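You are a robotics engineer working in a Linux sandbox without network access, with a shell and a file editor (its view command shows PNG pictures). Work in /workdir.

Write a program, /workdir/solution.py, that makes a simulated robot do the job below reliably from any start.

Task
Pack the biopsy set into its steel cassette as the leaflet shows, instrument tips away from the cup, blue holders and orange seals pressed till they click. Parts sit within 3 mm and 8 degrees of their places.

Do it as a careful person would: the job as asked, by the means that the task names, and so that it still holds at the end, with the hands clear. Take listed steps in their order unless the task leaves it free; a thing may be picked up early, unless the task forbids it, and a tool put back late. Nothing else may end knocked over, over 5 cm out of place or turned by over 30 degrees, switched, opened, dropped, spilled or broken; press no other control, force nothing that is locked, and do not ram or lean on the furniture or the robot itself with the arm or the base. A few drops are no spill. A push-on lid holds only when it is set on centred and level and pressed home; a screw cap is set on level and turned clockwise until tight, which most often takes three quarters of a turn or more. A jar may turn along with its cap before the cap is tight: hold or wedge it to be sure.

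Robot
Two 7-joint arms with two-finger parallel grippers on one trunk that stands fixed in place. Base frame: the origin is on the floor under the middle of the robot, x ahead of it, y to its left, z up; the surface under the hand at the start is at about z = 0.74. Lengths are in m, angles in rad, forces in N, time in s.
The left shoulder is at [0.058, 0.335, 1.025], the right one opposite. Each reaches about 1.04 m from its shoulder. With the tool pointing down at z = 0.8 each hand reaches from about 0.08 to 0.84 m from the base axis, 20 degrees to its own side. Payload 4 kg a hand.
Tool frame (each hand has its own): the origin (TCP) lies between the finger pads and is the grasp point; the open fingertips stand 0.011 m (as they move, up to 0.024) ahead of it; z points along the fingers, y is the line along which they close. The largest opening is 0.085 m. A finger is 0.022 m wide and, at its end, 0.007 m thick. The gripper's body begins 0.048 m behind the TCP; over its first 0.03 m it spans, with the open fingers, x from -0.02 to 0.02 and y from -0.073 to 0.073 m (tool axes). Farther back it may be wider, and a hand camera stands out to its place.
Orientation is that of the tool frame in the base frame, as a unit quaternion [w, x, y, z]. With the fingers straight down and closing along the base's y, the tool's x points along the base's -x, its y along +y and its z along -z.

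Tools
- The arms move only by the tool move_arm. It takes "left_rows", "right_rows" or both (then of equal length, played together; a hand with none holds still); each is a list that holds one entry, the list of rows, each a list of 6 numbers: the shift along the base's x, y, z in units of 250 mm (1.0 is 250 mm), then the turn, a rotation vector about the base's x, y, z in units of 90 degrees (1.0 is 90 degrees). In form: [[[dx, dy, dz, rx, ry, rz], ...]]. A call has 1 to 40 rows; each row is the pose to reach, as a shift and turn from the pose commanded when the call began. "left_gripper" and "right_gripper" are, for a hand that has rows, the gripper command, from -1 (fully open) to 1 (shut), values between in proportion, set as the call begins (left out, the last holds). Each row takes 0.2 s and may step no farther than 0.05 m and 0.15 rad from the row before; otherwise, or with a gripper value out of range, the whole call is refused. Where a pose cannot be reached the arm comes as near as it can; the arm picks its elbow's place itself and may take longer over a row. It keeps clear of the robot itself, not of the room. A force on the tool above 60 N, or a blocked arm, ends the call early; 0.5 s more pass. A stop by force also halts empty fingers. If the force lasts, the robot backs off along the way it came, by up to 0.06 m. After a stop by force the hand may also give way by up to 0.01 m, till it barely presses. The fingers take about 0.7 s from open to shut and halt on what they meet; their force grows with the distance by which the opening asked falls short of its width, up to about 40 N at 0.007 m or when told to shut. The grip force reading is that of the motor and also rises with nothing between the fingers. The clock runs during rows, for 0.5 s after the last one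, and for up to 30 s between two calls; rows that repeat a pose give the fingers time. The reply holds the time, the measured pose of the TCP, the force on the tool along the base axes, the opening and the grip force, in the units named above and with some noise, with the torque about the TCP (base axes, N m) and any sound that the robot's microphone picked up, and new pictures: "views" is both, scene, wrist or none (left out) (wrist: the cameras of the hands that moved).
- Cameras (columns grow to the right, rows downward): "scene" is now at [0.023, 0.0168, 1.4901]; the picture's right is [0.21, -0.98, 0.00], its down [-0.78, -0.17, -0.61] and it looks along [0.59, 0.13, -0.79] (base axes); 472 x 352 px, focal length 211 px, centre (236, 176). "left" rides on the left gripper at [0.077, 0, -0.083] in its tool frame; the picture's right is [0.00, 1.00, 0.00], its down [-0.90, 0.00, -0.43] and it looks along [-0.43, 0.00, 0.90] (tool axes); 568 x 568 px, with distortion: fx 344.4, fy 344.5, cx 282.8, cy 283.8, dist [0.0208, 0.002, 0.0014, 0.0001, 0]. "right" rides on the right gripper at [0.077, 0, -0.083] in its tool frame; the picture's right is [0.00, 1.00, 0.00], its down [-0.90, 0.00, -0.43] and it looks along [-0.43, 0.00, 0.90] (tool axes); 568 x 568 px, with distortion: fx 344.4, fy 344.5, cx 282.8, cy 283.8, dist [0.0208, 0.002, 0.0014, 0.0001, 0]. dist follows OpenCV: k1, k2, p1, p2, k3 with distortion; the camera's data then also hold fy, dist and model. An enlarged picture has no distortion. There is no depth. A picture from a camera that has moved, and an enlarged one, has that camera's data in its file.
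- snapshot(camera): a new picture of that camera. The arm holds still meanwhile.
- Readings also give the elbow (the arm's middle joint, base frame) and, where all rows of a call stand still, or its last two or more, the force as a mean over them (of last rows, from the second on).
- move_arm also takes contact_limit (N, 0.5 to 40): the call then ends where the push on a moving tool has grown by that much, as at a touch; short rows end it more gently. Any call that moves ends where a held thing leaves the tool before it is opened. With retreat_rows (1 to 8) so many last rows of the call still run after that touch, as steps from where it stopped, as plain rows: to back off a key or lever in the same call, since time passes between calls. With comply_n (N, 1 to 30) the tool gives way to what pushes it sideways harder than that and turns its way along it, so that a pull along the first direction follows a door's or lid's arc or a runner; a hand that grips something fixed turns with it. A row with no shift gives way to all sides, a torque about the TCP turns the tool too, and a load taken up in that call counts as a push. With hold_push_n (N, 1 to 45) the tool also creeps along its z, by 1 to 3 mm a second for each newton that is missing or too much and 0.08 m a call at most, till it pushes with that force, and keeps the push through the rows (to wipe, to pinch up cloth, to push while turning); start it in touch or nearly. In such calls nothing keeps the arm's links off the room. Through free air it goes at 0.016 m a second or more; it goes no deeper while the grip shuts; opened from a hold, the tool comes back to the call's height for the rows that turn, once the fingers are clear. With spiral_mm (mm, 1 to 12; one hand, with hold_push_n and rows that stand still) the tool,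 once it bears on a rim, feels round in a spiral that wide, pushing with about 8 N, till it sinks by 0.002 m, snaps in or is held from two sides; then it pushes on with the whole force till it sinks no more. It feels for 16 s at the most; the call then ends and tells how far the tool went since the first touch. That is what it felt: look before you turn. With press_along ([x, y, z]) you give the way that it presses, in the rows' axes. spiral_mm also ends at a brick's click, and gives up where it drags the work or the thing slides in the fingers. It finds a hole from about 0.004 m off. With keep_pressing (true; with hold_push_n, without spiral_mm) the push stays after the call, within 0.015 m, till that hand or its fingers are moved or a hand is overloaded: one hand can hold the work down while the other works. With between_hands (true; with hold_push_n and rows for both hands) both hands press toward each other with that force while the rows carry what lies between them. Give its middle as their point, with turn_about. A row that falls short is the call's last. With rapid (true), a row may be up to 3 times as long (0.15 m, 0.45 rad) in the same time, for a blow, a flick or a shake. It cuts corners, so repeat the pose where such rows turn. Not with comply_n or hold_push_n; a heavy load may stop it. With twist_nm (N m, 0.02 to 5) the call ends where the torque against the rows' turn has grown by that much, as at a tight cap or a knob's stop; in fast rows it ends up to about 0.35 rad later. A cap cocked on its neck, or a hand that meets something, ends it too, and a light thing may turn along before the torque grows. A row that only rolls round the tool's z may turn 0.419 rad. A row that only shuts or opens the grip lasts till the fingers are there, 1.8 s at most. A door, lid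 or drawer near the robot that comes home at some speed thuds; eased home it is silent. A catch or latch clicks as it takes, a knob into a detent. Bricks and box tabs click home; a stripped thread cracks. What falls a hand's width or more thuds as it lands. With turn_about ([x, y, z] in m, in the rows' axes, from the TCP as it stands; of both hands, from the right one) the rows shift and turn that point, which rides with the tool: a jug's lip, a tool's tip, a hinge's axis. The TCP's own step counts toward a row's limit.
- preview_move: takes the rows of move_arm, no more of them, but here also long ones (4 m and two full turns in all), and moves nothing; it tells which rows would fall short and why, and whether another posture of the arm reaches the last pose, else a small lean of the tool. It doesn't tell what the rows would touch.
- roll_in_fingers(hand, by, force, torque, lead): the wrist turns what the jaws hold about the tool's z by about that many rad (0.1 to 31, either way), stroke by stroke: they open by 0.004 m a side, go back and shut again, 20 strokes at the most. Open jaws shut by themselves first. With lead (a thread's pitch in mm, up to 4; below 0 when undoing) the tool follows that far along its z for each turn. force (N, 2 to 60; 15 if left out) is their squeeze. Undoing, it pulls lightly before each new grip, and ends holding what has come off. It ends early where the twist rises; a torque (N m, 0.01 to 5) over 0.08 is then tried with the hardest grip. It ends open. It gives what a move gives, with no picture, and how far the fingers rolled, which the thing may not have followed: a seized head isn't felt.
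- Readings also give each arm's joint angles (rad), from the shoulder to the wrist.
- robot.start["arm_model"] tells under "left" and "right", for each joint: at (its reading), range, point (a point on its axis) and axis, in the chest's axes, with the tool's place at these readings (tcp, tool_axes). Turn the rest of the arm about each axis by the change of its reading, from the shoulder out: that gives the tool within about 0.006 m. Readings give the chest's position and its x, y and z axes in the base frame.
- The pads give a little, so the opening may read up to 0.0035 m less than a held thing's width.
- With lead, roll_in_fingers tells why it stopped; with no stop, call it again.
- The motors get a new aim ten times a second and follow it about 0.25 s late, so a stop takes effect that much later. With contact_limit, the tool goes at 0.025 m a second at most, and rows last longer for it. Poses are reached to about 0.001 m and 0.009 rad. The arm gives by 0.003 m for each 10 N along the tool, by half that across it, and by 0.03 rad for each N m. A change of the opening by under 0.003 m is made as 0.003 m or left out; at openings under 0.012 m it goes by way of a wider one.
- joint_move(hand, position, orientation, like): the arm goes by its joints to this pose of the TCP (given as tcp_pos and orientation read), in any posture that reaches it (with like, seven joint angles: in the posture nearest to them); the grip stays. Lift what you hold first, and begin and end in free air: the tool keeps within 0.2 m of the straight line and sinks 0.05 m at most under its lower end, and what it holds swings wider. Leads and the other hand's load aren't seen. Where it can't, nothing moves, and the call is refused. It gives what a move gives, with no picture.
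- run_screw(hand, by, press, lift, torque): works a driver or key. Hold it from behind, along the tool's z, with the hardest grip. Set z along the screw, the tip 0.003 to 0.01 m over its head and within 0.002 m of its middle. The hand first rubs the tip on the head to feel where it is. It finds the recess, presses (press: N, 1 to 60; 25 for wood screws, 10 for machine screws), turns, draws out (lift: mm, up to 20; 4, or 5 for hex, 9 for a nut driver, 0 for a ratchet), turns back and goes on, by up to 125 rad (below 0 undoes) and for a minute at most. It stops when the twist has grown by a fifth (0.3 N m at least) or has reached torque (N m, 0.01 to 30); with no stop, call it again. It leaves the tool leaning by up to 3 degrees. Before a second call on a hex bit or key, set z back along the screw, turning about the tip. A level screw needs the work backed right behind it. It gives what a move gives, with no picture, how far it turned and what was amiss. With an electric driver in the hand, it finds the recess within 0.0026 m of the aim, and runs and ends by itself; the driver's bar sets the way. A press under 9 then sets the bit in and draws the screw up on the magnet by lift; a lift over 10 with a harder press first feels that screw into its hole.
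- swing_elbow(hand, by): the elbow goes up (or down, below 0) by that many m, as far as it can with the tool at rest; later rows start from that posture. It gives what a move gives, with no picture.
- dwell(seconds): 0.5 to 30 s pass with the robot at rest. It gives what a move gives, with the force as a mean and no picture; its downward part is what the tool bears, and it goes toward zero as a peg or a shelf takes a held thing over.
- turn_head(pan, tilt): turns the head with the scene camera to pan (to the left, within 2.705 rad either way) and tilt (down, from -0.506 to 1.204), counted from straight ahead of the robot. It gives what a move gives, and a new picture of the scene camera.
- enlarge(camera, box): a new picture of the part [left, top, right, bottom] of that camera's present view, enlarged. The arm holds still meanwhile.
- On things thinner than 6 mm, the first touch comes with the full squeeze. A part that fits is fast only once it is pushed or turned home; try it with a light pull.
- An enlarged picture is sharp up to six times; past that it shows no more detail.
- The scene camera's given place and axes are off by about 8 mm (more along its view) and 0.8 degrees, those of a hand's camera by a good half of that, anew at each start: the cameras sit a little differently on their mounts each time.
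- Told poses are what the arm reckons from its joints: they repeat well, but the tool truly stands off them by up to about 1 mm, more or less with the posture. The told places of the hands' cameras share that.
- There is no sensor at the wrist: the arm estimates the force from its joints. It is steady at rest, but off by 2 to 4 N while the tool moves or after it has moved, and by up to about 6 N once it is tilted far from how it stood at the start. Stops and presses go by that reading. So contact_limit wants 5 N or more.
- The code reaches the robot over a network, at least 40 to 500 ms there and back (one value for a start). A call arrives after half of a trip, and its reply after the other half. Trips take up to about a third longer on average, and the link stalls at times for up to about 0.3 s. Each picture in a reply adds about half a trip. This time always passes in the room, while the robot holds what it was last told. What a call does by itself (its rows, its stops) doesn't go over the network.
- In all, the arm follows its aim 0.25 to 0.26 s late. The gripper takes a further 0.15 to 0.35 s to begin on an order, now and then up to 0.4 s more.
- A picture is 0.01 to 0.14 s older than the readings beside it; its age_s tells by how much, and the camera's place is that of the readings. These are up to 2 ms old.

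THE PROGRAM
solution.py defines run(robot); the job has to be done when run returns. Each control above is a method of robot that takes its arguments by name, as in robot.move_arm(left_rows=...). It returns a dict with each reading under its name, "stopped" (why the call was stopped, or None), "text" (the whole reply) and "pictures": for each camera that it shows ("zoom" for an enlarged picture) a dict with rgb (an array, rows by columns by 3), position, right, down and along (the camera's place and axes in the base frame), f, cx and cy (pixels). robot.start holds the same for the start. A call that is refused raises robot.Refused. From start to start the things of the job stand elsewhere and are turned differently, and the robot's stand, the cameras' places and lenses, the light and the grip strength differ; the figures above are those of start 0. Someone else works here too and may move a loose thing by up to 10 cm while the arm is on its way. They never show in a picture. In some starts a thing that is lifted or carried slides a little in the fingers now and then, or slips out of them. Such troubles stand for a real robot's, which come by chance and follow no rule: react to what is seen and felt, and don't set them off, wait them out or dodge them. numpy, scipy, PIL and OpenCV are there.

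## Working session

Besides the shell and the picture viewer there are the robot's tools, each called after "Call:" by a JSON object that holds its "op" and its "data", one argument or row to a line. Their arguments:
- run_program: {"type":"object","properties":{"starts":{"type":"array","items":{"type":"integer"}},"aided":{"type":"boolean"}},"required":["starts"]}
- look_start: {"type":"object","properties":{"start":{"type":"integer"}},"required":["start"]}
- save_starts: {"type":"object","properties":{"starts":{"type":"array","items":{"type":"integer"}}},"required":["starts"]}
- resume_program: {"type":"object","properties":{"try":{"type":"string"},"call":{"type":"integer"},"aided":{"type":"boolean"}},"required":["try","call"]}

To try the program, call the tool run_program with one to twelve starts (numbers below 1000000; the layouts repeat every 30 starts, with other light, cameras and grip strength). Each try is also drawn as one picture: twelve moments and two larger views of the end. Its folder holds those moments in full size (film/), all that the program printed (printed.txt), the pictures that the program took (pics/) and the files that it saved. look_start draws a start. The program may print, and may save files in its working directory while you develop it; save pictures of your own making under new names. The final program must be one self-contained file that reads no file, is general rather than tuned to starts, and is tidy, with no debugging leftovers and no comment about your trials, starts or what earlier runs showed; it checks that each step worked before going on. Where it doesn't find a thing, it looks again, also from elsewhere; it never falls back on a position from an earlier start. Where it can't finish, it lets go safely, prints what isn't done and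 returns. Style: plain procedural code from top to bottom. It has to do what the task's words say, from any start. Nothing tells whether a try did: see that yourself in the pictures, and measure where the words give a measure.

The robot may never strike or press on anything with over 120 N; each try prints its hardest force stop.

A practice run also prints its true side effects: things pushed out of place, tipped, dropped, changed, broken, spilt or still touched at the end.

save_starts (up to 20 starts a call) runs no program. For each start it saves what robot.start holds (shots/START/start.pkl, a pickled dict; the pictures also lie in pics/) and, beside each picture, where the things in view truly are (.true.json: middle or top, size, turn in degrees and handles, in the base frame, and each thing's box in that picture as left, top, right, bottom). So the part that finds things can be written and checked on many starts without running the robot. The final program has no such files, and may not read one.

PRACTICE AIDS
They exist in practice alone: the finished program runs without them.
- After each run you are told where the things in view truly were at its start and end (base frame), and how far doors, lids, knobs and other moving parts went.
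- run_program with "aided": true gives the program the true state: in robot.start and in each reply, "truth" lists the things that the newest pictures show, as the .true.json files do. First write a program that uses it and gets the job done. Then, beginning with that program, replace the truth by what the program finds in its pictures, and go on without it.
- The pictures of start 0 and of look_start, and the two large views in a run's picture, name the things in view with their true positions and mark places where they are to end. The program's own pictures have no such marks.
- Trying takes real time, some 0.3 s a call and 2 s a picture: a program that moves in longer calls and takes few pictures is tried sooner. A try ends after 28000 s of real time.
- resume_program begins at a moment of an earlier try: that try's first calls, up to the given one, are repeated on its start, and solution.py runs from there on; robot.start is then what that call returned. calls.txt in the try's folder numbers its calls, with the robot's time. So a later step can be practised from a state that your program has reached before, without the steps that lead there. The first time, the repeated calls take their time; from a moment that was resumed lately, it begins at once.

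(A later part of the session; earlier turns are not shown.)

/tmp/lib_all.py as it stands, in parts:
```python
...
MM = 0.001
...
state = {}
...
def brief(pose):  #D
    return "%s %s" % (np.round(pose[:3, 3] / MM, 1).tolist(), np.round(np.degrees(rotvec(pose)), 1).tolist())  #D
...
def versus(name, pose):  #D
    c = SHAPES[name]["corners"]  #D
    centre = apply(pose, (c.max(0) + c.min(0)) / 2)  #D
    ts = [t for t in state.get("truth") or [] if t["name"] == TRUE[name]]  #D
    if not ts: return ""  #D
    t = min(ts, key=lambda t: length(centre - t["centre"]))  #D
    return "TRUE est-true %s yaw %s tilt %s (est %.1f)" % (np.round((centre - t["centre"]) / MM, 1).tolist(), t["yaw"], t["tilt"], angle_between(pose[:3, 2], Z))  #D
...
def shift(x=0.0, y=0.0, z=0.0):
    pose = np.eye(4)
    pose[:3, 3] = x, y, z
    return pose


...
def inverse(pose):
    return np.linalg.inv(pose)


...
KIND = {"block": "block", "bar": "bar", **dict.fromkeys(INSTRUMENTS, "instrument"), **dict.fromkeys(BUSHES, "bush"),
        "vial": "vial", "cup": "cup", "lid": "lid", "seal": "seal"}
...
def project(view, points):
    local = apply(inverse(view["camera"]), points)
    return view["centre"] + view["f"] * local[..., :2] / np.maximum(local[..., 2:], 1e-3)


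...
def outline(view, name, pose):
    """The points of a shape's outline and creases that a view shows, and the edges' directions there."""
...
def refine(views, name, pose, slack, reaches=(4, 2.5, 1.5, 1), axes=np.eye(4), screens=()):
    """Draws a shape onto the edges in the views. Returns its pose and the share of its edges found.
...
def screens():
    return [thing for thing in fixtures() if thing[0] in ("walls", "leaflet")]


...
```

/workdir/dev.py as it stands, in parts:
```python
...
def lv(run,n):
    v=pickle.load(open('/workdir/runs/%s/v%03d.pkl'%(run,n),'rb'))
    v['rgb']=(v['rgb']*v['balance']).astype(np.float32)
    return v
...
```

```bash
cd /workdir; cat sm.py; grep -v '^ *[0-9.]* *[0-9]*      [lr] ' runs/030_start154/log.txt | grep -v 'stock\|photo\|calib\|  cassette' | cut -c1-260 | sed -n '/STEP purple/,$p' | head -150
```

```text
import sys,re,glob
import numpy as np
for R in sys.argv[1:]:
  for d in sorted(glob.glob('runs/%s*'%R)):
    print('==',d, open(d+'/printed.txt').read().strip()[:200]); tops=[]; shorts=[]; step=''
    for l in open(d+'/log.txt'):
        l=re.sub(r' +',' ',l.strip()).replace(', ',','); t,cpu,*r=l.split(' ',2); r=r[0] if r else ''
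        r=re.sub(r' yaw [-0-9.]+','',r).replace('TRUE est-true','T')
        v=[np.array(eval(x)) for x in re.findall(r'\[[-0-9.,]+\]',r)]
        show=False
        if r.startswith('STEP'): step=r[5:]
        if r.startswith(('TROUBLE','LOST','short of')): show=True
        if r.startswith('in hand'): show=np.linalg.norm(v[0])>2.6 or np.linalg.norm(v[1])>3.5 or (len(v)>2 and np.linalg.norm(v[2])>3) or float(re.search(r' (\d\.\d\d) ',r).group(1))<0.42
        if r.startswith('last look'): show=np.linalg.norm(v[0])>2.2 or (len(v)>2 and np.linalg.norm(v[2])>2.6) or float(re.search(r' (\d\.\d\d) ',r).group(1))<0.45
        if r.startswith('CHECK'): show=np.linalg.norm(v[0][:2])>1.8 or (v[0][2]>1.8 and 'bush' not in r) or float(re.search(r' (\d\.\d\d) ',r).group(1))<0.45
        if r.startswith('examine'): show=max(map(float,re.findall(r'(\d\.\d\d)/',r)))<0.5
        if r.startswith('plan'): show='place' in r or 'askew' in r or (float(re.search(r' (\d+\.\d\d) ',r).group(1))>3 and 'meeting' not in r) or float(re.search(r' (\d+\.\d\d) ',r).group(1))>8; r=re.sub(r' \[.*?\]','',r)
        if 'first touch' in r: shorts.append(step.split()[-1]+str((np.array(eval(re.search(r'touch: (\[.*?\])',r).group(1)))*1000).round(1).tolist()).replace(' ',''))
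        if re.search('thud|pop|crack|passed its limit|left the|out of reach|slipped',r): show=True; r=re.sub(r'err .* w ','w ',r)[:330]
        if r.startswith('on top'): top=r.split()[2]
        if r.startswith('PRESSED'): tops.append('%s %s>%s%s'%(step.split()[0],top,r.split()[-2],'' if r.endswith('True') else ' FAIL'))
        if show: print(t,r[:230])
    print('  tops:','; '.join(tops)); print('  spirals:',' '.join(shorts),' cpu',cpu)
 381.8    58 STEP purple gauge
 394.8    59 examine purple gauge 0.69/0 0.69/1 [561.8, 288.9, 763.6] [-1.8, 90.4, -1.0] TRUE est-true [1.3, -0.0, -1.5] yaw -180.0 tilt 15 (est 90.5)
 394.8    59 settled [561.3, 288.6, 765.3] [-0.4, 90.0, 0.4] TRUE est-true [0.8, -0.3, 0.3] yaw -180.0 tilt 15 (est 90.0)
 394.8    64 plan purple gauge 0.61 44 | take left g17 0.3 [558, 289, 786, 0, -8, 1] | seat left g17 0.3 [755, 83, 789, -6, -18, 90]
 394.8    64 opens 8
 403.1    64 last look purple gauge 0.57 0.73 [0.3, 0.1, -0.0] [-0.0, 0.0, 0.0] TRUE est-true [1.0, -0.2, 0.3] yaw -180.0 tilt 15 (est 90.0)
 413.0    64 LOST purple gauge
 413.0    64 TROUBLE purple gauge it slipped out of the fingers
 418.8    65 examine purple gauge 0.77/0 0.77/1 [561.9, 290.1, 762.3] [0.3, 89.3, 0.4] TRUE est-true [1.4, 0.1, -2.6] yaw -180.0 tilt 3 (est 89.3)
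 418.8    65 settled [561.6, 289.7, 765.4] [-0.3, 90.0, 0.3] TRUE est-true [1.1, -0.2, 0.4] yaw -180.0 tilt 3 (est 90.0)
 418.8    69 plan purple gauge 0.52 23 | take left g17 0.2 [558, 284, 785, 15, -8, -1] | seat left g17 0.3 [755, 83, 789, -6, -18, 90]
 418.8    69 opens 8
 426.5    69 last look purple gauge 0.53 0.71 [0.0, -0.7, -0.0] [0.0, -0.0, 0.2] TRUE est-true [1.1, -0.9, 0.4] yaw -180.0 tilt 3 (est 90.0)
 439.6    69 in hand purple gauge 0.66 [-0.8, -0.0, 1.5] [0.0, 0.9, -0.2] TRUE est-true [0.9, 0.9, -0.6] yaw -90.0 tilt 37 (est 89.3)
 439.6    69 INJECT axial purple gauge -3.2464078943540633
 448.3    69     hop 0 [0.2, -0.3, 0.2] [0.1, -0.1, -0.1]
 448.3    69 HOPS 0
 448.3    69 INSERTED purple gauge 0.2 clicks 0
 465.1    70 CHECK purple gauge 0.75 [-0.1, 3.5, -0.2] [-0.0, -1.0, -0.2] TRUE est-true [2.0, 0.1, -0.7] yaw -90.0 tilt 45 (est 90.0)
 465.1    70 TROUBLE purple gauge it is not in its place
 471.1    71 examine purple gauge 0.73/0 0.73/1 [761.6, 89.3, 768.2] [-70.5, 67.2, 67.0] TRUE est-true [1.7, -0.2, -0.8] yaw -90.0 tilt 45 (est 90.0)
 471.1    71 settled [761.6, 89.3, 768.2] [-69.1, 69.4, 69.2] TRUE est-true [1.7, -0.2, -0.8] yaw -90.0 tilt 45 (est 90.0)
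 471.1    74 plan purple gauge 0.16 2 | take right g17 0.1 [751, 86, 786, -17, -30, 90] | seat right g17 0.1 [751, 83, 786, -17, -30, 90]
 480.0    74 opens 8
 487.1    74 last look purple gauge 0.73 0.60 [-0.7, 0.5, -0.0] [-0.0, 0.0, -0.0] TRUE est-true [1.0, 0.3, -0.8] yaw -90.0 tilt 45 (est 90.0)
 499.2    74 in hand purple gauge 0.62 [0.5, 0.1, 1.3] [0.0, -0.9, -0.2] TRUE est-true [0.7, 1.0, -0.7] yaw -89.0 tilt 46 (est 90.8)
 507.1    74     hop 0 [0.5, 0.0, -0.7] [-0.1, 0.0, -0.0]
 507.1    74 HOPS 0
 507.1    74 INSERTED purple gauge -0.7 clicks 0
 521.3    75 CHECK purple gauge 0.74 [-0.5, 0.5, -1.4] [1.0, -0.1, 0.1] TRUE est-true [0.1, 1.2, -0.8] yaw -90.0 tilt 45 (est 89.0)
 521.3    75 STEP green tamper
 535.2    76 examine green tamper 0.67/0 0.67/1 [561.8, 220.6, 762.9] [-2.5, 90.0, -2.5] TRUE est-true [1.3, 0.6, -2.1] yaw -180.0 tilt 15 (est 90.1)
 535.2    76 settled [561.5, 220.4, 765.4] [-0.6, 90.0, 0.6] TRUE est-true [1.0, 0.5, 0.4] yaw -180.0 tilt 15 (est 90.0)
 535.2    79 plan green tamper 0.11 2 | take right g18 0.1 [555, 215, 785, 15, -16, -1] | seat right g18 0.1 [725, 81, 790, 1, -24, 91]
 542.7    79 opens 8
 549.9    79 last look green tamper 0.74 0.56 [-1.3, 0.7, -0.1] [-0.0, -0.0, -0.7] TRUE est-true [-0.4, 1.1, 0.4] yaw -180.0 tilt 15 (est 90.0)
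 559.7    80 LOST green tamper
 559.7    80 TROUBLE green tamper it slipped out of the fingers
 573.3    80 examine green tamper 0.66/0 0.66/1 [561.2, 221.8, 762.9] [1.5, 89.9, 1.5] TRUE est-true [1.7, -0.2, -2.1] yaw -180.0 tilt 15 (est 89.9)
 573.3    80 settled [560.9, 221.3, 765.5] [-0.8, 90.0, 0.8] TRUE est-true [1.4, -0.5, 0.5] yaw -180.0 tilt 15 (est 90.0)
 573.3    84 plan green tamper 0.11 2 | take right g18 0.1 [554, 216, 785, 15, -16, -1] | seat right g18 0.1 [725, 81, 790, 1, -24, 91]
 581.2    84 opens 8
 588.6    84 last look green tamper 0.63 0.82 [-1.2, 1.2, -0.0] [0.0, 0.0, -0.8] TRUE est-true [0.2, 0.5, 0.5] yaw -180.0 tilt 15 (est 90.0)
 602.2    84 in hand green tamper 0.72 [-0.3, 0.1, 0.5] [-0.0, 0.6, 0.0] TRUE est-true [-0.1, 1.3, -0.2] yaw -90.0 tilt 37 (est 89.2)
 602.2    84 INJECT axial green tamper -3.8033543642468617
 606.6    84     hop 0 [-0.5, 0.2, -0.4] [0.3, -0.2, 0.2]
 606.6    84 HOPS 0
 606.6    84 INSERTED green tamper -0.4 clicks 0
 614.2    84 INJECT unchecked green tamper
 614.2    84 STEP yellow obturator
 627.0    86 examine yellow obturator 0.82/0 0.82/1 [561.8, 322.8, 762.9] [-1.8, 90.9, -1.5] TRUE est-true [1.2, 0.9, -2.2] yaw -180.0 tilt 15 (est 90.9)
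 627.0    86 settled [561.8, 323.1, 765.4] [-1.0, 90.0, 1.0] TRUE est-true [1.3, 1.3, 0.4] yaw -180.0 tilt 15 (est 90.0)
 627.0    88 plan yellow obturator 0.16 2 | take right g17 0.1 [559, 313, 783, 30, -8, -1] | seat right g17 0.1 [695, 84, 790, -6, -18, 90]
 633.9    88 opens 8
 641.9    88 last look yellow obturator 0.50 0.88 [-1.6, -0.2, -0.1] [-0.0, -0.0, -0.5] TRUE est-true [-0.3, 1.0, 0.4] yaw -180.0 tilt 15 (est 90.0)
 656.7    89 in hand yellow obturator 0.71 [-0.1, -0.2, 0.9] [0.0, 0.2, -0.0] TRUE est-true [0.2, 1.0, 0.4] yaw -90.0 tilt 37 (est 89.7)
 656.7    89 INJECT axial yellow obturator -3.7887734931501127
 664.6    89     hop 0 [-0.2, 0.1, -0.5] [-0.2, -0.1, -0.0]
 664.6    89 HOPS 0
 664.6    89 INSERTED yellow obturator -0.5 clicks 0
 679.9    89 CHECK yellow obturator 0.79 [0.2, 4.0, 0.0] [-0.2, -0.9, 0.1] TRUE est-true [0.8, 1.6, 0.6] yaw -90.0 tilt 45 (est 90.2)
 679.9    89 TROUBLE yellow obturator it is not in its place
 694.6    90 examine yellow obturator 0.78/0 0.78/1 [702.2, 89.5, 768.2] [-70.7, 67.3, 67.3] TRUE est-true [2.2, 0.0, -0.9] yaw -90.0 tilt 45 (est 90.1)
 694.6    90 settled [702.2, 89.5, 768.2] [-69.4, 69.3, 69.3] TRUE est-true [2.2, 0.0, -0.9] yaw -90.0 tilt 45 (est 90.1)
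 694.6    94 plan yellow obturator 0.18 8 | take right g17 0.1 [697, 86, 788, -6, -18, 90] | seat right g17 0.1 [697, 82, 788, -6, -18, 90]
 703.6    94 opens 8
 710.6    94 last look yellow obturator 0.34 0.76 [-0.4, 4.1, -0.0] [-0.0, 0.0, 1.0] TRUE est-true [1.7, 4.1, -0.9] yaw -90.0 tilt 45 (est 90.1)
 721.8    94 in hand yellow obturator 0.62 [-0.0, -0.1, 0.5] [0.0, -0.7, 0.0] TRUE est-true [0.5, 3.9, -2.2] yaw -90.0 tilt 40 (est 90.8)
 729.8    94     hop 0 [-0.1, 0.4, -1.1] [0.1, -0.1, -0.1]
 729.8    94 HOPS 0
 729.8    94 INSERTED yellow obturator -1.1 clicks 0
 744.6    95 CHECK yellow obturator 0.76 [-0.5, -2.2, -0.1] [-0.1, -0.5, -0.0] TRUE est-true [0.8, 1.5, 0.5] yaw -90.0 tilt 45 (est 90.1)
 744.6    95 TROUBLE yellow obturator it is not in its place
 759.3    96 examine yellow obturator 0.74/0 0.74/1 [702.2, 84.0, 767.8] [-70.1, 68.0, 67.9] TRUE est-true [2.2, 0.5, -1.2] yaw -90.0 tilt 45 (est 90.0)
 759.3    96 settled [702.2, 84.0, 767.8] [-69.2, 69.3, 69.2] TRUE est-true [2.2, 0.5, -1.2] yaw -90.0 tilt 45 (est 90.0)
 759.3   100 STEP red probe
 771.1   101 examine red probe 0.66/0 0.66/1 [561.8, 254.7, 763.3] [-1.5, 90.0, -1.6] TRUE est-true [1.3, 0.7, -1.7] yaw 180.0 tilt 15 (est 90.0)
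 771.1   101 settled [561.9, 254.4, 765.3] [-0.2, 90.0, 0.2] TRUE est-true [1.4, 0.4, 0.3] yaw 180.0 tilt 15 (est 90.0)
 771.1   105 plan red probe 1.00 42 | take left g17 0.1 [559, 254, 786, 0, -8, 0] | seat left g17 0.9 [673, 83, 789, 6, -6, 90]
 771.1   105 opens 8
 778.8   105 last look red probe 0.52 0.73 [-0.3, 0.3, -0.1] [-0.0, 0.0, -0.1] TRUE est-true [1.1, 0.7, 0.3] yaw 180.0 tilt 15 (est 90.0)
 791.8   105 LOST red probe
 791.8   105 TROUBLE red probe it slipped out of the fingers
 799.7   111 examine red probe 0.56/0 0.62/1 [634.0, 156.1, 758.9] [-94.6, 26.6, 14.0] TRUE est-true [1.8, -0.5, -1.1] yaw -96.0 tilt 120 (est 97.9)
 799.7   111 settled [634.0, 156.1, 760.6] [-70.1, 78.2, 61.0] TRUE est-true [1.8, -0.5, 0.6] yaw -96.0 tilt 120 (est 97.9)
 799.7   116 plan red probe 27.51 647 | take left g39 24.5 [632, 136, 784, 0, 0, 84] | seat left g39 3.0 [673, 62, 789, 6, -6, 90]
 799.7   116 opens 8
 816.0   116 last look red probe 0.47 0.65 [-0.7, 1.6, -0.3] [-0.0, -0.0, 0.2] TRUE est-true [1.1, 1.1, 0.3] yaw -96.0 tilt 120 (est 97.9)
 824.0   116 TROUBLE red probe the fingers missed it
 832.5   117 examine red probe 0.70/0 0.70/1 [633.8, 156.3, 758.7] [-70.3, 77.1, 61.1] TRUE est-true [1.5, -0.3, -1.3] yaw -96.0 tilt 120 (est 97.3)
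 832.5   117 settled [633.8, 156.3, 759.8] [-70.0, 77.6, 61.6] TRUE est-true [1.5, -0.3, -0.1] yaw -96.0 tilt 120 (est 97.3)
 832.5   122 plan red probe 28.64 648 | take left g48 25.2 [632, 136, 783, 1, 1, -96] | seat left g48 3.4 [673, 62, 789, 6, 6, -90]
 832.5   122 opens 8
 842.8   122 last look red probe 0.61 0.70 [-0.4, -0.2, -0.1] [-0.0, 0.0, -0.2] TRUE est-true [1.1, -0.4, -0.2] yaw -96.0 tilt 120 (est 97.3)
 851.4   122 TROUBLE red probe the fingers missed it
 859.5   123 examine red probe 0.67/0 0.67/1 [633.6, 156.2, 759.0] [-70.4, 77.2, 61.4] TRUE est-true [1.3, -0.4, -1.0] yaw -96.0 tilt 120 (est 97.3)
 859.5   123 settled [633.6, 156.2, 759.9] [-70.1, 77.5, 61.7] TRUE est-true [1.3, -0.4, -0.1] yaw -96.0 tilt 120 (est 97.3)
 859.5   127 plan red probe 30.03 647 | take left g39 26.0 [632, 136, 783, 0, -1, 84] | seat left g39 4.0 [673, 62, 789, 6, -6, 90]
 859.5   127 opens 8
 870.4   127 last look red probe 0.57 0.70 [-0.8, 1.0, -0.3] [-0.0, -0.0, -0.4] TRUE est-true [0.6, 0.6, -0.4] yaw -96.0 tilt 120 (est 97.3)
 878.5   127 TROUBLE red probe the fingers missed it
 887.0   128 examine red probe 0.67/0 0.67/1 [633.7, 156.3, 758.8] [-70.4, 77.0, 61.6] TRUE est-true [1.4, -0.2, -1.1] yaw -96.0 tilt 121 (est 97.2)
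 887.0   128 settled [633.7, 156.3, 759.7] [-70.2, 77.3, 61.9] TRUE est-true [1.4, -0.2, -0.2] yaw -96.0 tilt 121 (est 97.2)
 887.0   133 plan red probe 31.53 860 | take left g32 23.1 [637, 193, 773, -39, -35, -90] | place left g32 4.5 [515, -123, 774, -31, -31, -86] | take left g6 0.2 [515, -155, 776, -6, -6, -90] | seat left g6 0.8 [673, 89, 789, -6, -6, -90]
 887.0   133 opens 8
 898.5   134 last look red probe 0.68 0.72 [-0.6, -0.2, -0.1] [0.0, -0.0, -0.3] TRUE est-true [0.9, -0.5, -0.3] yaw -96.0 tilt 121 (est 97.2)
 906.6   134 TROUBLE red probe the fingers missed it
```

View /workdir/runs/030_start154/film.png

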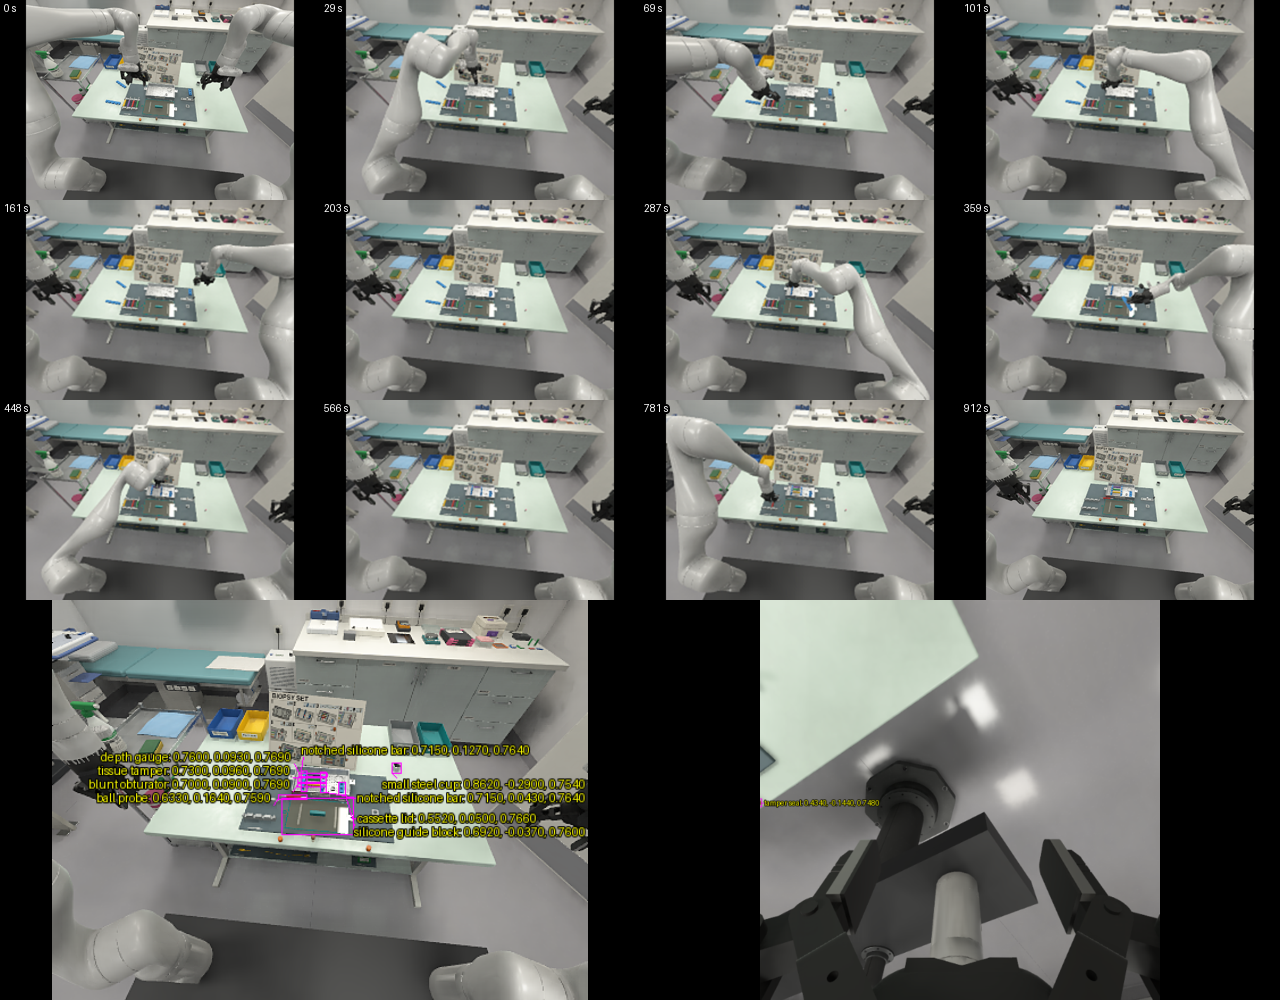

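```bash
cd /workdir && L=runs/030_start154/log.txt; awk '$1>=403 && $1<=413.5 || $1>=549 && $1<=560 || $1>=778 && $1<=792 || $1>=810 && $1<=824.5 || $1>=898 && $1<=907' $L | grep -v stock | cut -c1-330
```

```text
 403.1    64     photo 49 left
 403.1    64 last look purple gauge 0.57 0.73 [0.3, 0.1, -0.0] [-0.0, 0.0, 0.0] TRUE est-true [1.0, -0.2, 0.3] yaw -180.0 tilt 15 (est 90.0)
 404.4    64      l [557.4, 288.4, 808.2] [-0.0, -7.7, 0.5] err [-0.9, -0.3, 0.3] F [0.5, -1.7, -0.7] w 0.0216 0.1
 405.6    64      l [558.5, 288.1, 807.1] [-0.0, -7.7, 0.5] err [-0.3, -0.8, -0.6] F [-0.3, -1.2, -0.8] w 0.0216 0.0
 406.7    64      l [558.5, 289.3, 808.5] [0.1, -8.1, 0.5] err [-0.1, 0.1, 0.3] F [-0.3, -1.9, 1.2] w 0.0216 0.1
 407.9    64      l [558.4, 288.3, 807.1] [0.1, -8.1, 0.5] err [-0.1, -0.6, -0.8] F [0.2, -0.9, 0.5] w 0.0216 0.0
 410.2    64      l [557.6, 288.2, 786.6] [0.1, -8.1, 0.5] err [-0.9, -0.7, -0.1] F [0.0, -0.1, 0.4] w 0.0216 0.0
 411.6    64      l [557.7, 288.2, 786.8] [0.1, -8.1, 0.5] err [-0.8, -0.7, 0.1] F [-0.2, 0.2, 0.7] w 0.0136 35.2
 413.0    64      l [557.9, 288.3, 816.7] [0.1, -8.1, 0.5] err [-0.6, -0.6, 0.0] F [1.0, -1.9, -0.1] w 0.0 27.9 stopped in row 4 (left hand): the held thing left the tool; the commanded pose is now the measured one
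 413.0    64 LOST purple gauge
 413.0    64 TROUBLE purple gauge it slipped out of the fingers
 549.9    79     photo 66 right
 549.9    79 last look green tamper 0.74 0.56 [-1.3, 0.7, -0.1] [-0.0, -0.0, -0.7] TRUE est-true [-0.4, 1.1, 0.4] yaw -180.0 tilt 15 (est 90.0)
 551.3    79      r [554.1, 210.1, 806.5] [15.1, -15.9, -1.8] err [0.4, 0.1, -0.1] F [0.3, -0.1, -1.3] w 0.0224 0.1
 552.4    79      r [554.1, 210.2, 806.8] [15.1, -15.9, -1.8] err [0.6, 0.2, 0.1] F [0.3, -0.1, -1.4] w 0.0224 0.1
 553.6    80      r [554.1, 210.2, 806.8] [15.1, -15.9, -1.8] err [0.8, 0.3, 0.2] F [0.3, -0.1, -1.3] w 0.0224 0.0
 554.8    80      r [554.1, 210.2, 806.7] [14.6, -16.0, -1.7] err [1.1, 0.4, 0.2] F [0.1, 0.3, -1.5] w 0.0224 0.0
 557.1    80      r [553.6, 215.6, 785.0] [14.6, -16.0, -1.7] err [0.6, 0.1, -0.2] F [0.0, 0.4, -1.1] w 0.0224 0.0
 558.5    80      r [553.4, 216.0, 785.3] [14.6, -16.0, -2.3] err [0.4, 0.5, 0.1] F [-0.1, 0.5, -1.4] w 0.014 34.9
 559.7    80      r [553.9, 215.8, 815.8] [14.6, -16.0, -2.3] err [0.9, 0.3, 0.6] F [0.0, 0.6, -1.2] w 0.0 27.9 stopped in row 4 (right hand): the held thing left the tool; the commanded pose is now the measured one
 559.7    80 LOST green tamper
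 559.7    80 TROUBLE green tamper it slipped out of the fingers
 778.8   105     photo 90 left
 778.8   105 last look red probe 0.52 0.73 [-0.3, 0.3, -0.1] [-0.0, 0.0, -0.1] TRUE est-true [1.1, 0.7, 0.3] yaw 180.0 tilt 15 (est 90.0)
 780.1   105      l [558.4, 254.9, 807.8] [-0.3, -7.9, -0.1] err [0.1, 0.2, -0.1] F [1.0, 0.5, 0.0] w 0.022 0.0
 781.3   105      l [558.5, 254.9, 808.0] [-0.3, -7.9, -0.1] err [0.3, 0.3, 0.0] F [1.1, 0.6, 0.0] w 0.022 0.0
 782.4   105      l [558.4, 254.7, 808.1] [0.3, -8.3, 0.3] err [0.3, 0.2, 0.2] F [-0.9, 0.1, 1.4] w 0.022 0.0
 783.6   105      l [558.5, 254.8, 808.0] [0.2, -7.8, -0.1] err [0.5, 0.3, 0.2] F [-1.8, -1.8, 1.5] w 0.022 0.1
 786.0   105      l [558.1, 254.9, 785.8] [0.2, -7.8, -0.1] err [0.1, 0.4, 0.0] F [0.9, -0.8, 1.4] w 0.022 0.2
 787.1   105      l [558.1, 254.9, 785.8] [0.2, -7.8, -0.1] err [0.1, 0.4, 0.0] F [0.9, -0.6, 1.4] w 0.014 34.9
 788.5   105      l [557.8, 254.7, 816.5] [0.2, -7.9, -0.1] err [-0.2, 0.2, 0.7] F [0.4, -1.5, -0.7] w 0.014 35.1
 791.8   105      l [640.7, 130.2, 824.2] [3.7, -4.6, 63.7] err [-31.9, 47.6, 14.7] F [-1.1, 0.1, -1.0] w 0.0 27.8 stopped in row 14 (left hand): the held thing left the tool; the commanded pose is now the measured one
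 791.8   105 LOST red probe
 791.8   105 TROUBLE red probe it slipped out of the fingers
 814.7   116      l [631.5, 136.0, 829.0] [-0.1, 0.1, 83.5] err [-0.3, -0.0, -0.2] F [-0.8, 0.1, -2.3] w 0.022 0.1
 816.0   116     photo 93 left
 816.0   116 last look red probe 0.47 0.65 [-0.7, 1.6, -0.3] [-0.0, -0.0, 0.2] TRUE est-true [1.1, 1.1, 0.3] yaw -96.0 tilt 120 (est 97.9)
 817.4   116      l [633.7, 137.2, 811.1] [-0.5, -0.4, 84.0] err [2.5, -0.4, 5.1] F [-0.2, -0.8, 6.9] w 0.0228 0.6
 818.5   116      l [633.2, 137.1, 811.1] [-0.4, -0.4, 84.0] err [3.5, -0.8, 8.2] F [0.1, 0.4, 10.8] w 0.0228 1.2
 819.7   116      l [633.1, 137.2, 811.1] [-0.8, -0.5, 84.0] err [4.7, -1.0, 11.3] F [1.7, -0.5, 13.9] w 0.0232 2.4
 820.8   116      l [634.4, 137.1, 810.6] [-0.6, -0.4, 83.7] err [7.1, -1.4, 13.9] F [4.1, -0.8, 18.3] w 0.0236 3.5
 822.2   116      l [637.5, 136.9, 809.5] [-1.5, -0.9, 83.7] err [10.2, -1.6, 39.4] F [-1.5, 0.4, 4.3] w 0.0236 0.1 stopped in row 4 (left hand): the force on the tool changed by as much as was asked; the commanded pose now lies on the row's line, as far along as the tool got
 824.0   116      l [638.3, 136.9, 853.7] [-1.4, -0.9, 83.7] err [0.8, 0.0, -0.8] F [-1.0, 0.5, -1.0] w 0.0224 0.1
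 824.0   116 TROUBLE red probe the fingers missed it
 898.5   133     photo 102 left
 898.5   134 last look red probe 0.68 0.72 [-0.6, -0.2, -0.1] [0.0, -0.0, -0.3] TRUE est-true [0.9, -0.5, -0.3] yaw -96.0 tilt 121 (est 97.2)
 899.9   134      l [637.3, 193.6, 797.4] [-39.0, -35.8, -90.0] err [0.4, 0.5, 2.2] F [-2.8, 0.4, 6.0] w 0.022 0.0
 901.0   134      l [637.6, 194.0, 796.9] [-39.2, -35.9, -89.8] err [0.9, 1.2, 3.0] F [-3.1, 1.6, 7.8] w 0.0224 0.0
 902.2   134      l [637.8, 194.1, 796.6] [-39.3, -35.6, -89.6] err [1.5, 1.9, 3.7] F [-3.7, 2.3, 8.4] w 0.0224 0.6
 903.4   134      l [638.2, 194.1, 796.5] [-39.3, -35.5, -89.8] err [2.4, 2.5, 4.4] F [-2.7, 1.5, 9.9] w 0.0224 0.7
 904.9   134      l [635.9, 193.4, 782.7] [-39.5, -34.7, -89.9] err [0.1, 1.8, 13.9] F [-1.7, 1.6, -1.5] w 0.022 0.1 stopped in row 5 (left hand): the force on the tool changed by as much as was asked; the commanded pose now lies on the row's line, as far along as the tool got
 906.6   134      l [636.0, 191.6, 829.1] [-39.2, -34.6, -89.9] err [0.1, -1.8, 1.4] F [-1.5, -2.6, -1.6] w 0.022 0.0
 906.6   134 TROUBLE red probe the fingers missed it
```

```bash
cd /workdir && cat vv.py; ls runs/030_start154/v*.pkl | tail -16
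```

```text
from dev import *
# vv.py cols size run:n ...
cols=int(sys.argv[1]);sz=int(sys.argv[2]);ims=[]
for k in sys.argv[3:]:
    run,n=k.split(':'); run=glob.glob('runs/'+run.replace('_','_start'))[0][5:]
    a=np.clip(lv(run,int(n))['rgb']*1.15,0,255).astype(np.uint8)[:,:,::-1]
    a=cv2.resize(a,(sz,sz),interpolation=cv2.INTER_AREA); cv2.putText(a,k,(3,14),0,0.5,(0,255,255),2); ims.append(a)
while len(ims)%cols: ims.append(np.zeros((sz,sz,3),np.uint8))
cv2.imwrite('m.png',np.vstack([np.hstack(ims[i:i+cols]) for i in range(0,len(ims),cols)]))
runs/030_start154/v087.pkl
runs/030_start154/v088.pkl
runs/030_start154/v089.pkl
runs/030_start154/v090.pkl
runs/030_start154/v091.pkl
runs/030_start154/v092.pkl
runs/030_start154/v093.pkl
runs/030_start154/v094.pkl
runs/030_start154/v095.pkl
runs/030_start154/v096.pkl
runs/030_start154/v097.pkl
runs/030_start154/v098.pkl
runs/030_start154/v099.pkl
runs/030_start154/v100.pkl
runs/030_start154/v101.pkl
runs/030_start154/v102.pkl
```

```bash
cd /workdir && python3 vv.py 2 600 030_154:91 030_154:92 030_154:93 030_154:102; cat ov.py | head -30
```

```text
from dev import *
# ov.py name run:n ... overlays the true upright pose
name=sys.argv[1]; ims=[]
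for k in sys.argv[2:]:
    run,n=k.split(':'); run=run.replace('_','_start'); v=lv(run,int(n)); state.update(v['state'])
    mid=cast(v,[len(v['rgb'])/2]*2,0.755)[0]
    t=min((t for t in state['truth'] if t['name']==TRUE[name]),key=lambda t:length(np.array(t['centre'])-mid))
    print(k,{a:t[a] for a in t if a not in('name',)})
    c=SHAPES[name]['corners']; pose=shift(*np.array(t['centre'])-(c.max(0)+c.min(0))/2)
    p=project(v,np.array(t['centre'])); r=0.022/pixel_size(v,np.array(t['centre'])); s=200/r
    M=np.array([[s,0,200-s*p[0]],[0,s,200-s*p[1]]])
    im=cv2.warpAffine(np.clip(v['rgb']*1.3,0,255).astype(np.uint8)[:,:,::-1],M,(400,400),flags=cv2.INTER_CUBIC)
    for q in project(v,outline(v,name,pose)[0]): cv2.circle(im,tuple(np.round(M@[*q,1]).astype(int).tolist()),1,(0,255,0),-1)
    cv2.putText(im,k,(3,14),0,0.5,(0,255,255),2); ims.append(im)
while len(ims)%4: ims.append(ims[0]*0)
cv2.imwrite('m.png',np.vstack([np.hstack(ims[i:i+4]) for i in range(0,len(ims),4)]))
```

View /workdir/m.png

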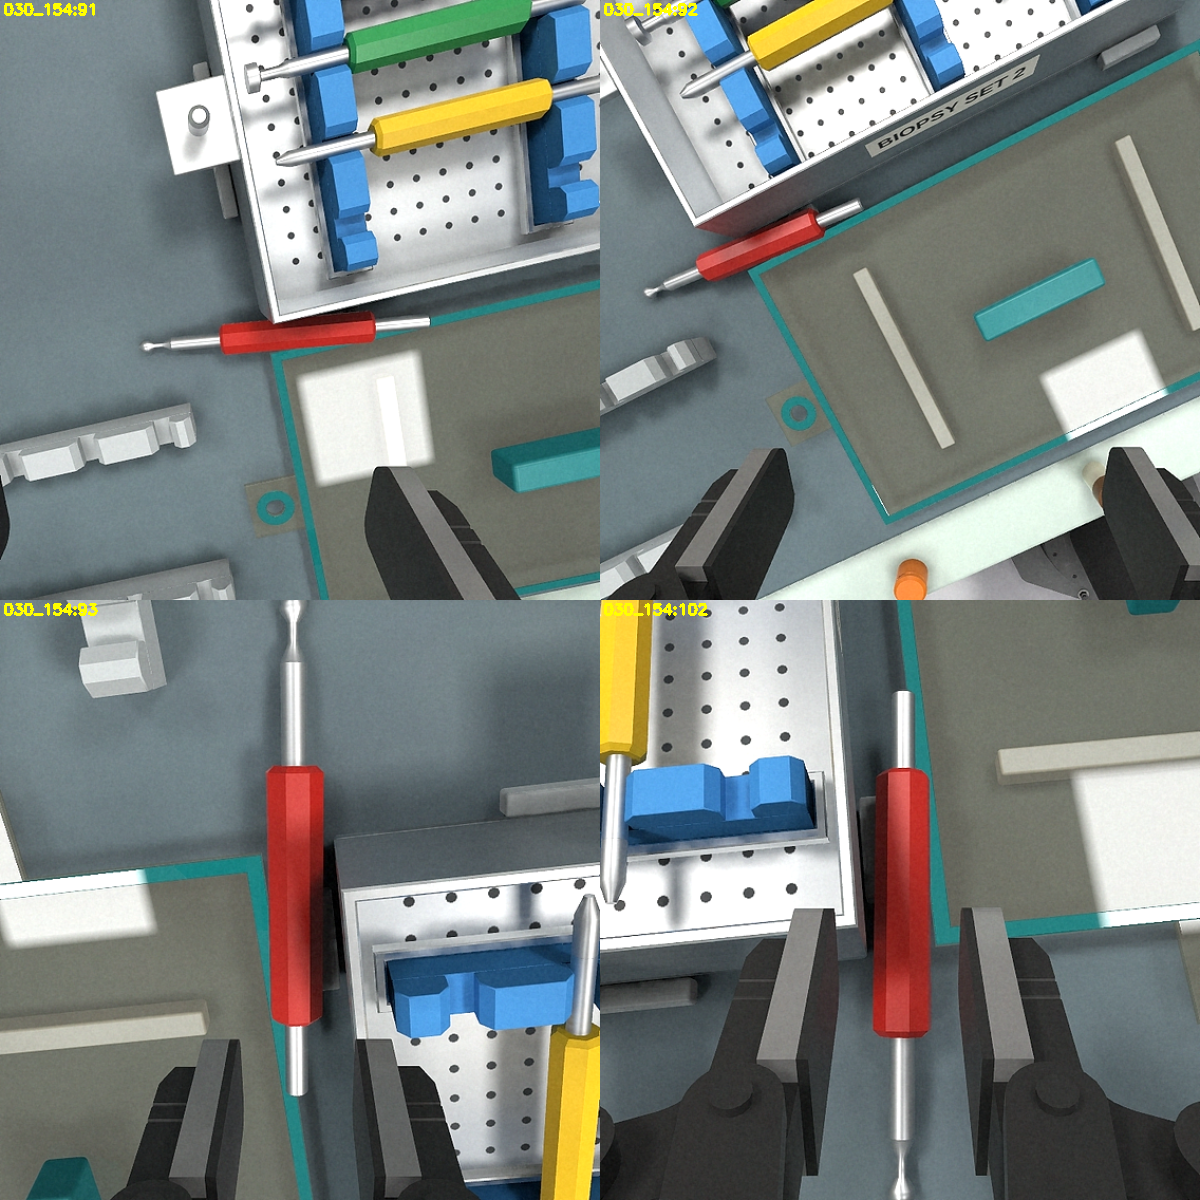

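```bash
cd /workdir && L=runs/030_start154/log.txt; awk '$1>=700 && $1<=722' $L | grep photo; cat ov2.py; cat > ov3.py <<'EOF'
from dev import *
# ov3.py run:n name ... overlay of last look fits
ims=[]
for k,name in zip(sys.argv[1::2],sys.argv[2::2]):
    run,n=k.split(':'); run=run.replace('_','_start'); v=lv(run,int(n)); state.update(v['state'])
    name=[x for x in KIND if x.startswith(name)][0]
    if state['held']: pose=v['tool']@list(state['held'].values())[0]['pose']; slack=(1, 0.5, 2, 0.7, 3, 0.7); opt=dict(axes=v['tool'])
    else: pose=[p for p in state['loose'] if p['name']==name][0]['pose']; slack=(1.5, 1.5, 0.3, 0.3, 0.3, 1.5); opt=dict(screens=screens())
    for s in (0,-2,2,-4,4):
        p,q=refine([v],name,pose@shift(z=s*MM),slack,**opt); print(k,s,'%.2f'%q,brief(inverse(pose)@p),versus(name,p))
    im=np.clip(v['rgb']*1.15,0,255).astype(np.uint8)[:,:,::-1].copy()
    for q in project(v,outline(v,name,pose)[0]): cv2.circle(im,tuple(np.round(q).astype(int).tolist()),1,(255,0,255),-1)
    ims.append(cv2.resize(im,(640,640),interpolation=cv2.INTER_AREA))
cv2.imwrite('m.png',np.hstack(ims))
EOF
python3 ov3.py 030_154:82 yellow 030_154:83 yellow
```

```text
 710.6    94     photo 81 right
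 721.8    94     photo 82 right
from dev import *
# ov2.py cols size run:n ... overlay of the held part as believed
cols=int(sys.argv[1]);sz=int(sys.argv[2]);ims=[]
for k in sys.argv[3:]:
    run,n=k.split(':'); run=run.replace('_','_start'); n=int(n)
    v=lv(run,n); state.update(v['state']); hand,held=list(state['held'].items())[0]
    tool=v['tool'] if hand==v['hand'] else lv(run,n-1)['tool']
    a=np.clip(v['rgb']*1.3,0,255).astype(np.uint8)[:,:,::-1].copy(); s=sz/len(a); a=cv2.resize(a,(sz,sz),interpolation=cv2.INTER_AREA)
    for p in project(v,outline(v,held['name'],tool@held['pose'])[0])*s: cv2.circle(a,tuple(p.round().astype(int)),1,(0,0,255),-1)
    cv2.putText(a,k,(3,14),0,0.5,(0,255,255),2); ims.append(a)
while len(ims)%cols: ims.append(np.zeros((sz,sz,3),np.uint8))
cv2.imwrite('m.png',np.vstack([np.hstack(ims[i:i+cols]) for i in range(0,len(ims),cols)]))
030_154:82 0 0.62 [-0.5, -0.1, -0.2] [-0.0, -0.7, 0.0] TRUE est-true [0.5, 3.9, -2.2] yaw -90.0 tilt 40 (est 90.8)
030_154:82 -2 0.67 [1.4, -0.0, -2.6] [-0.0, -1.1, 0.0] TRUE est-true [0.1, 1.5, -0.4] yaw -90.0 tilt 40 (est 91.2)
030_154:82 2 0.55 [-0.2, -0.1, 1.8] [-0.0, -0.6, 0.0] TRUE est-true [0.5, 5.8, -1.9] yaw -90.0 tilt 40 (est 90.7)
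030_154:82 -4 0.67 [-0.0, -0.1, -3.7] [-0.0, -1.4, 0.0] TRUE est-true [0.4, 0.4, -1.8] yaw -90.0 tilt 40 (est 91.5)
030_154:82 4 0.54 [-0.9, -0.1, 4.0] [-0.0, -0.1, 0.0] TRUE est-true [0.6, 8.0, -2.5] yaw -90.0 tilt 40 (est 90.3)
030_154:83 0 0.62 [-0.4, 0.0, -0.2] [0.0, -0.4, 0.0] TRUE est-true [0.7, 3.6, -2.5] yaw -90.0 tilt 40 (est 91.1)
030_154:83 -2 0.65 [1.3, -0.0, -2.5] [0.0, -0.9, 0.0] TRUE est-true [0.2, 1.4, -0.9] yaw -90.0 tilt 40 (est 91.6)
030_154:83 2 0.56 [0.1, -0.0, 1.6] [0.0, -0.9, 0.0] TRUE est-true [0.5, 5.4, -2.2] yaw -90.0 tilt 40 (est 91.7)
030_154:83 -4 0.68 [-0.4, -0.0, -3.6] [0.0, -1.7, 0.0] TRUE est-true [0.7, 0.2, -2.7] yaw -90.0 tilt 40 (est 92.5)
030_154:83 4 0.53 [-0.5, 0.0, 3.9] [-0.0, 0.1, -0.0] TRUE est-true [0.7, 7.8, -2.7] yaw -90.0 tilt 40 (est 90.7)
```

```bash
cd /workdir && python3 ov3.py 030_154:81 yellow 030_154:82 yellow | head -5
```

```text
030_154:81 0 0.27 [-0.0, 0.3, -0.2] [-0.1, 0.0, 0.0] TRUE est-true [1.9, -0.2, -0.9] yaw -90.0 tilt 45 (est 90.1)
030_154:81 -2 0.28 [-0.0, -0.7, -1.2] [0.0, 0.0, -0.0] TRUE est-true [3.0, -1.2, -0.8] yaw -90.0 tilt 45 (est 90.1)
030_154:81 2 0.31 [-0.0, 0.0, 1.5] [-0.9, 0.0, 0.0] TRUE est-true [2.1, 1.5, -0.8] yaw -90.0 tilt 45 (est 90.1)
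030_154:81 -4 0.25 [-0.0, -0.7, -3.7] [0.0, 0.0, -0.0] TRUE est-true [3.0, -3.7, -0.8] yaw -90.0 tilt 45 (est 90.1)
030_154:81 4 0.34 [0.0, 0.4, 4.1] [-1.0, 0.0, -0.0] TRUE est-true [1.7, 4.1, -0.9] yaw -90.0 tilt 45 (est 90.1)
```

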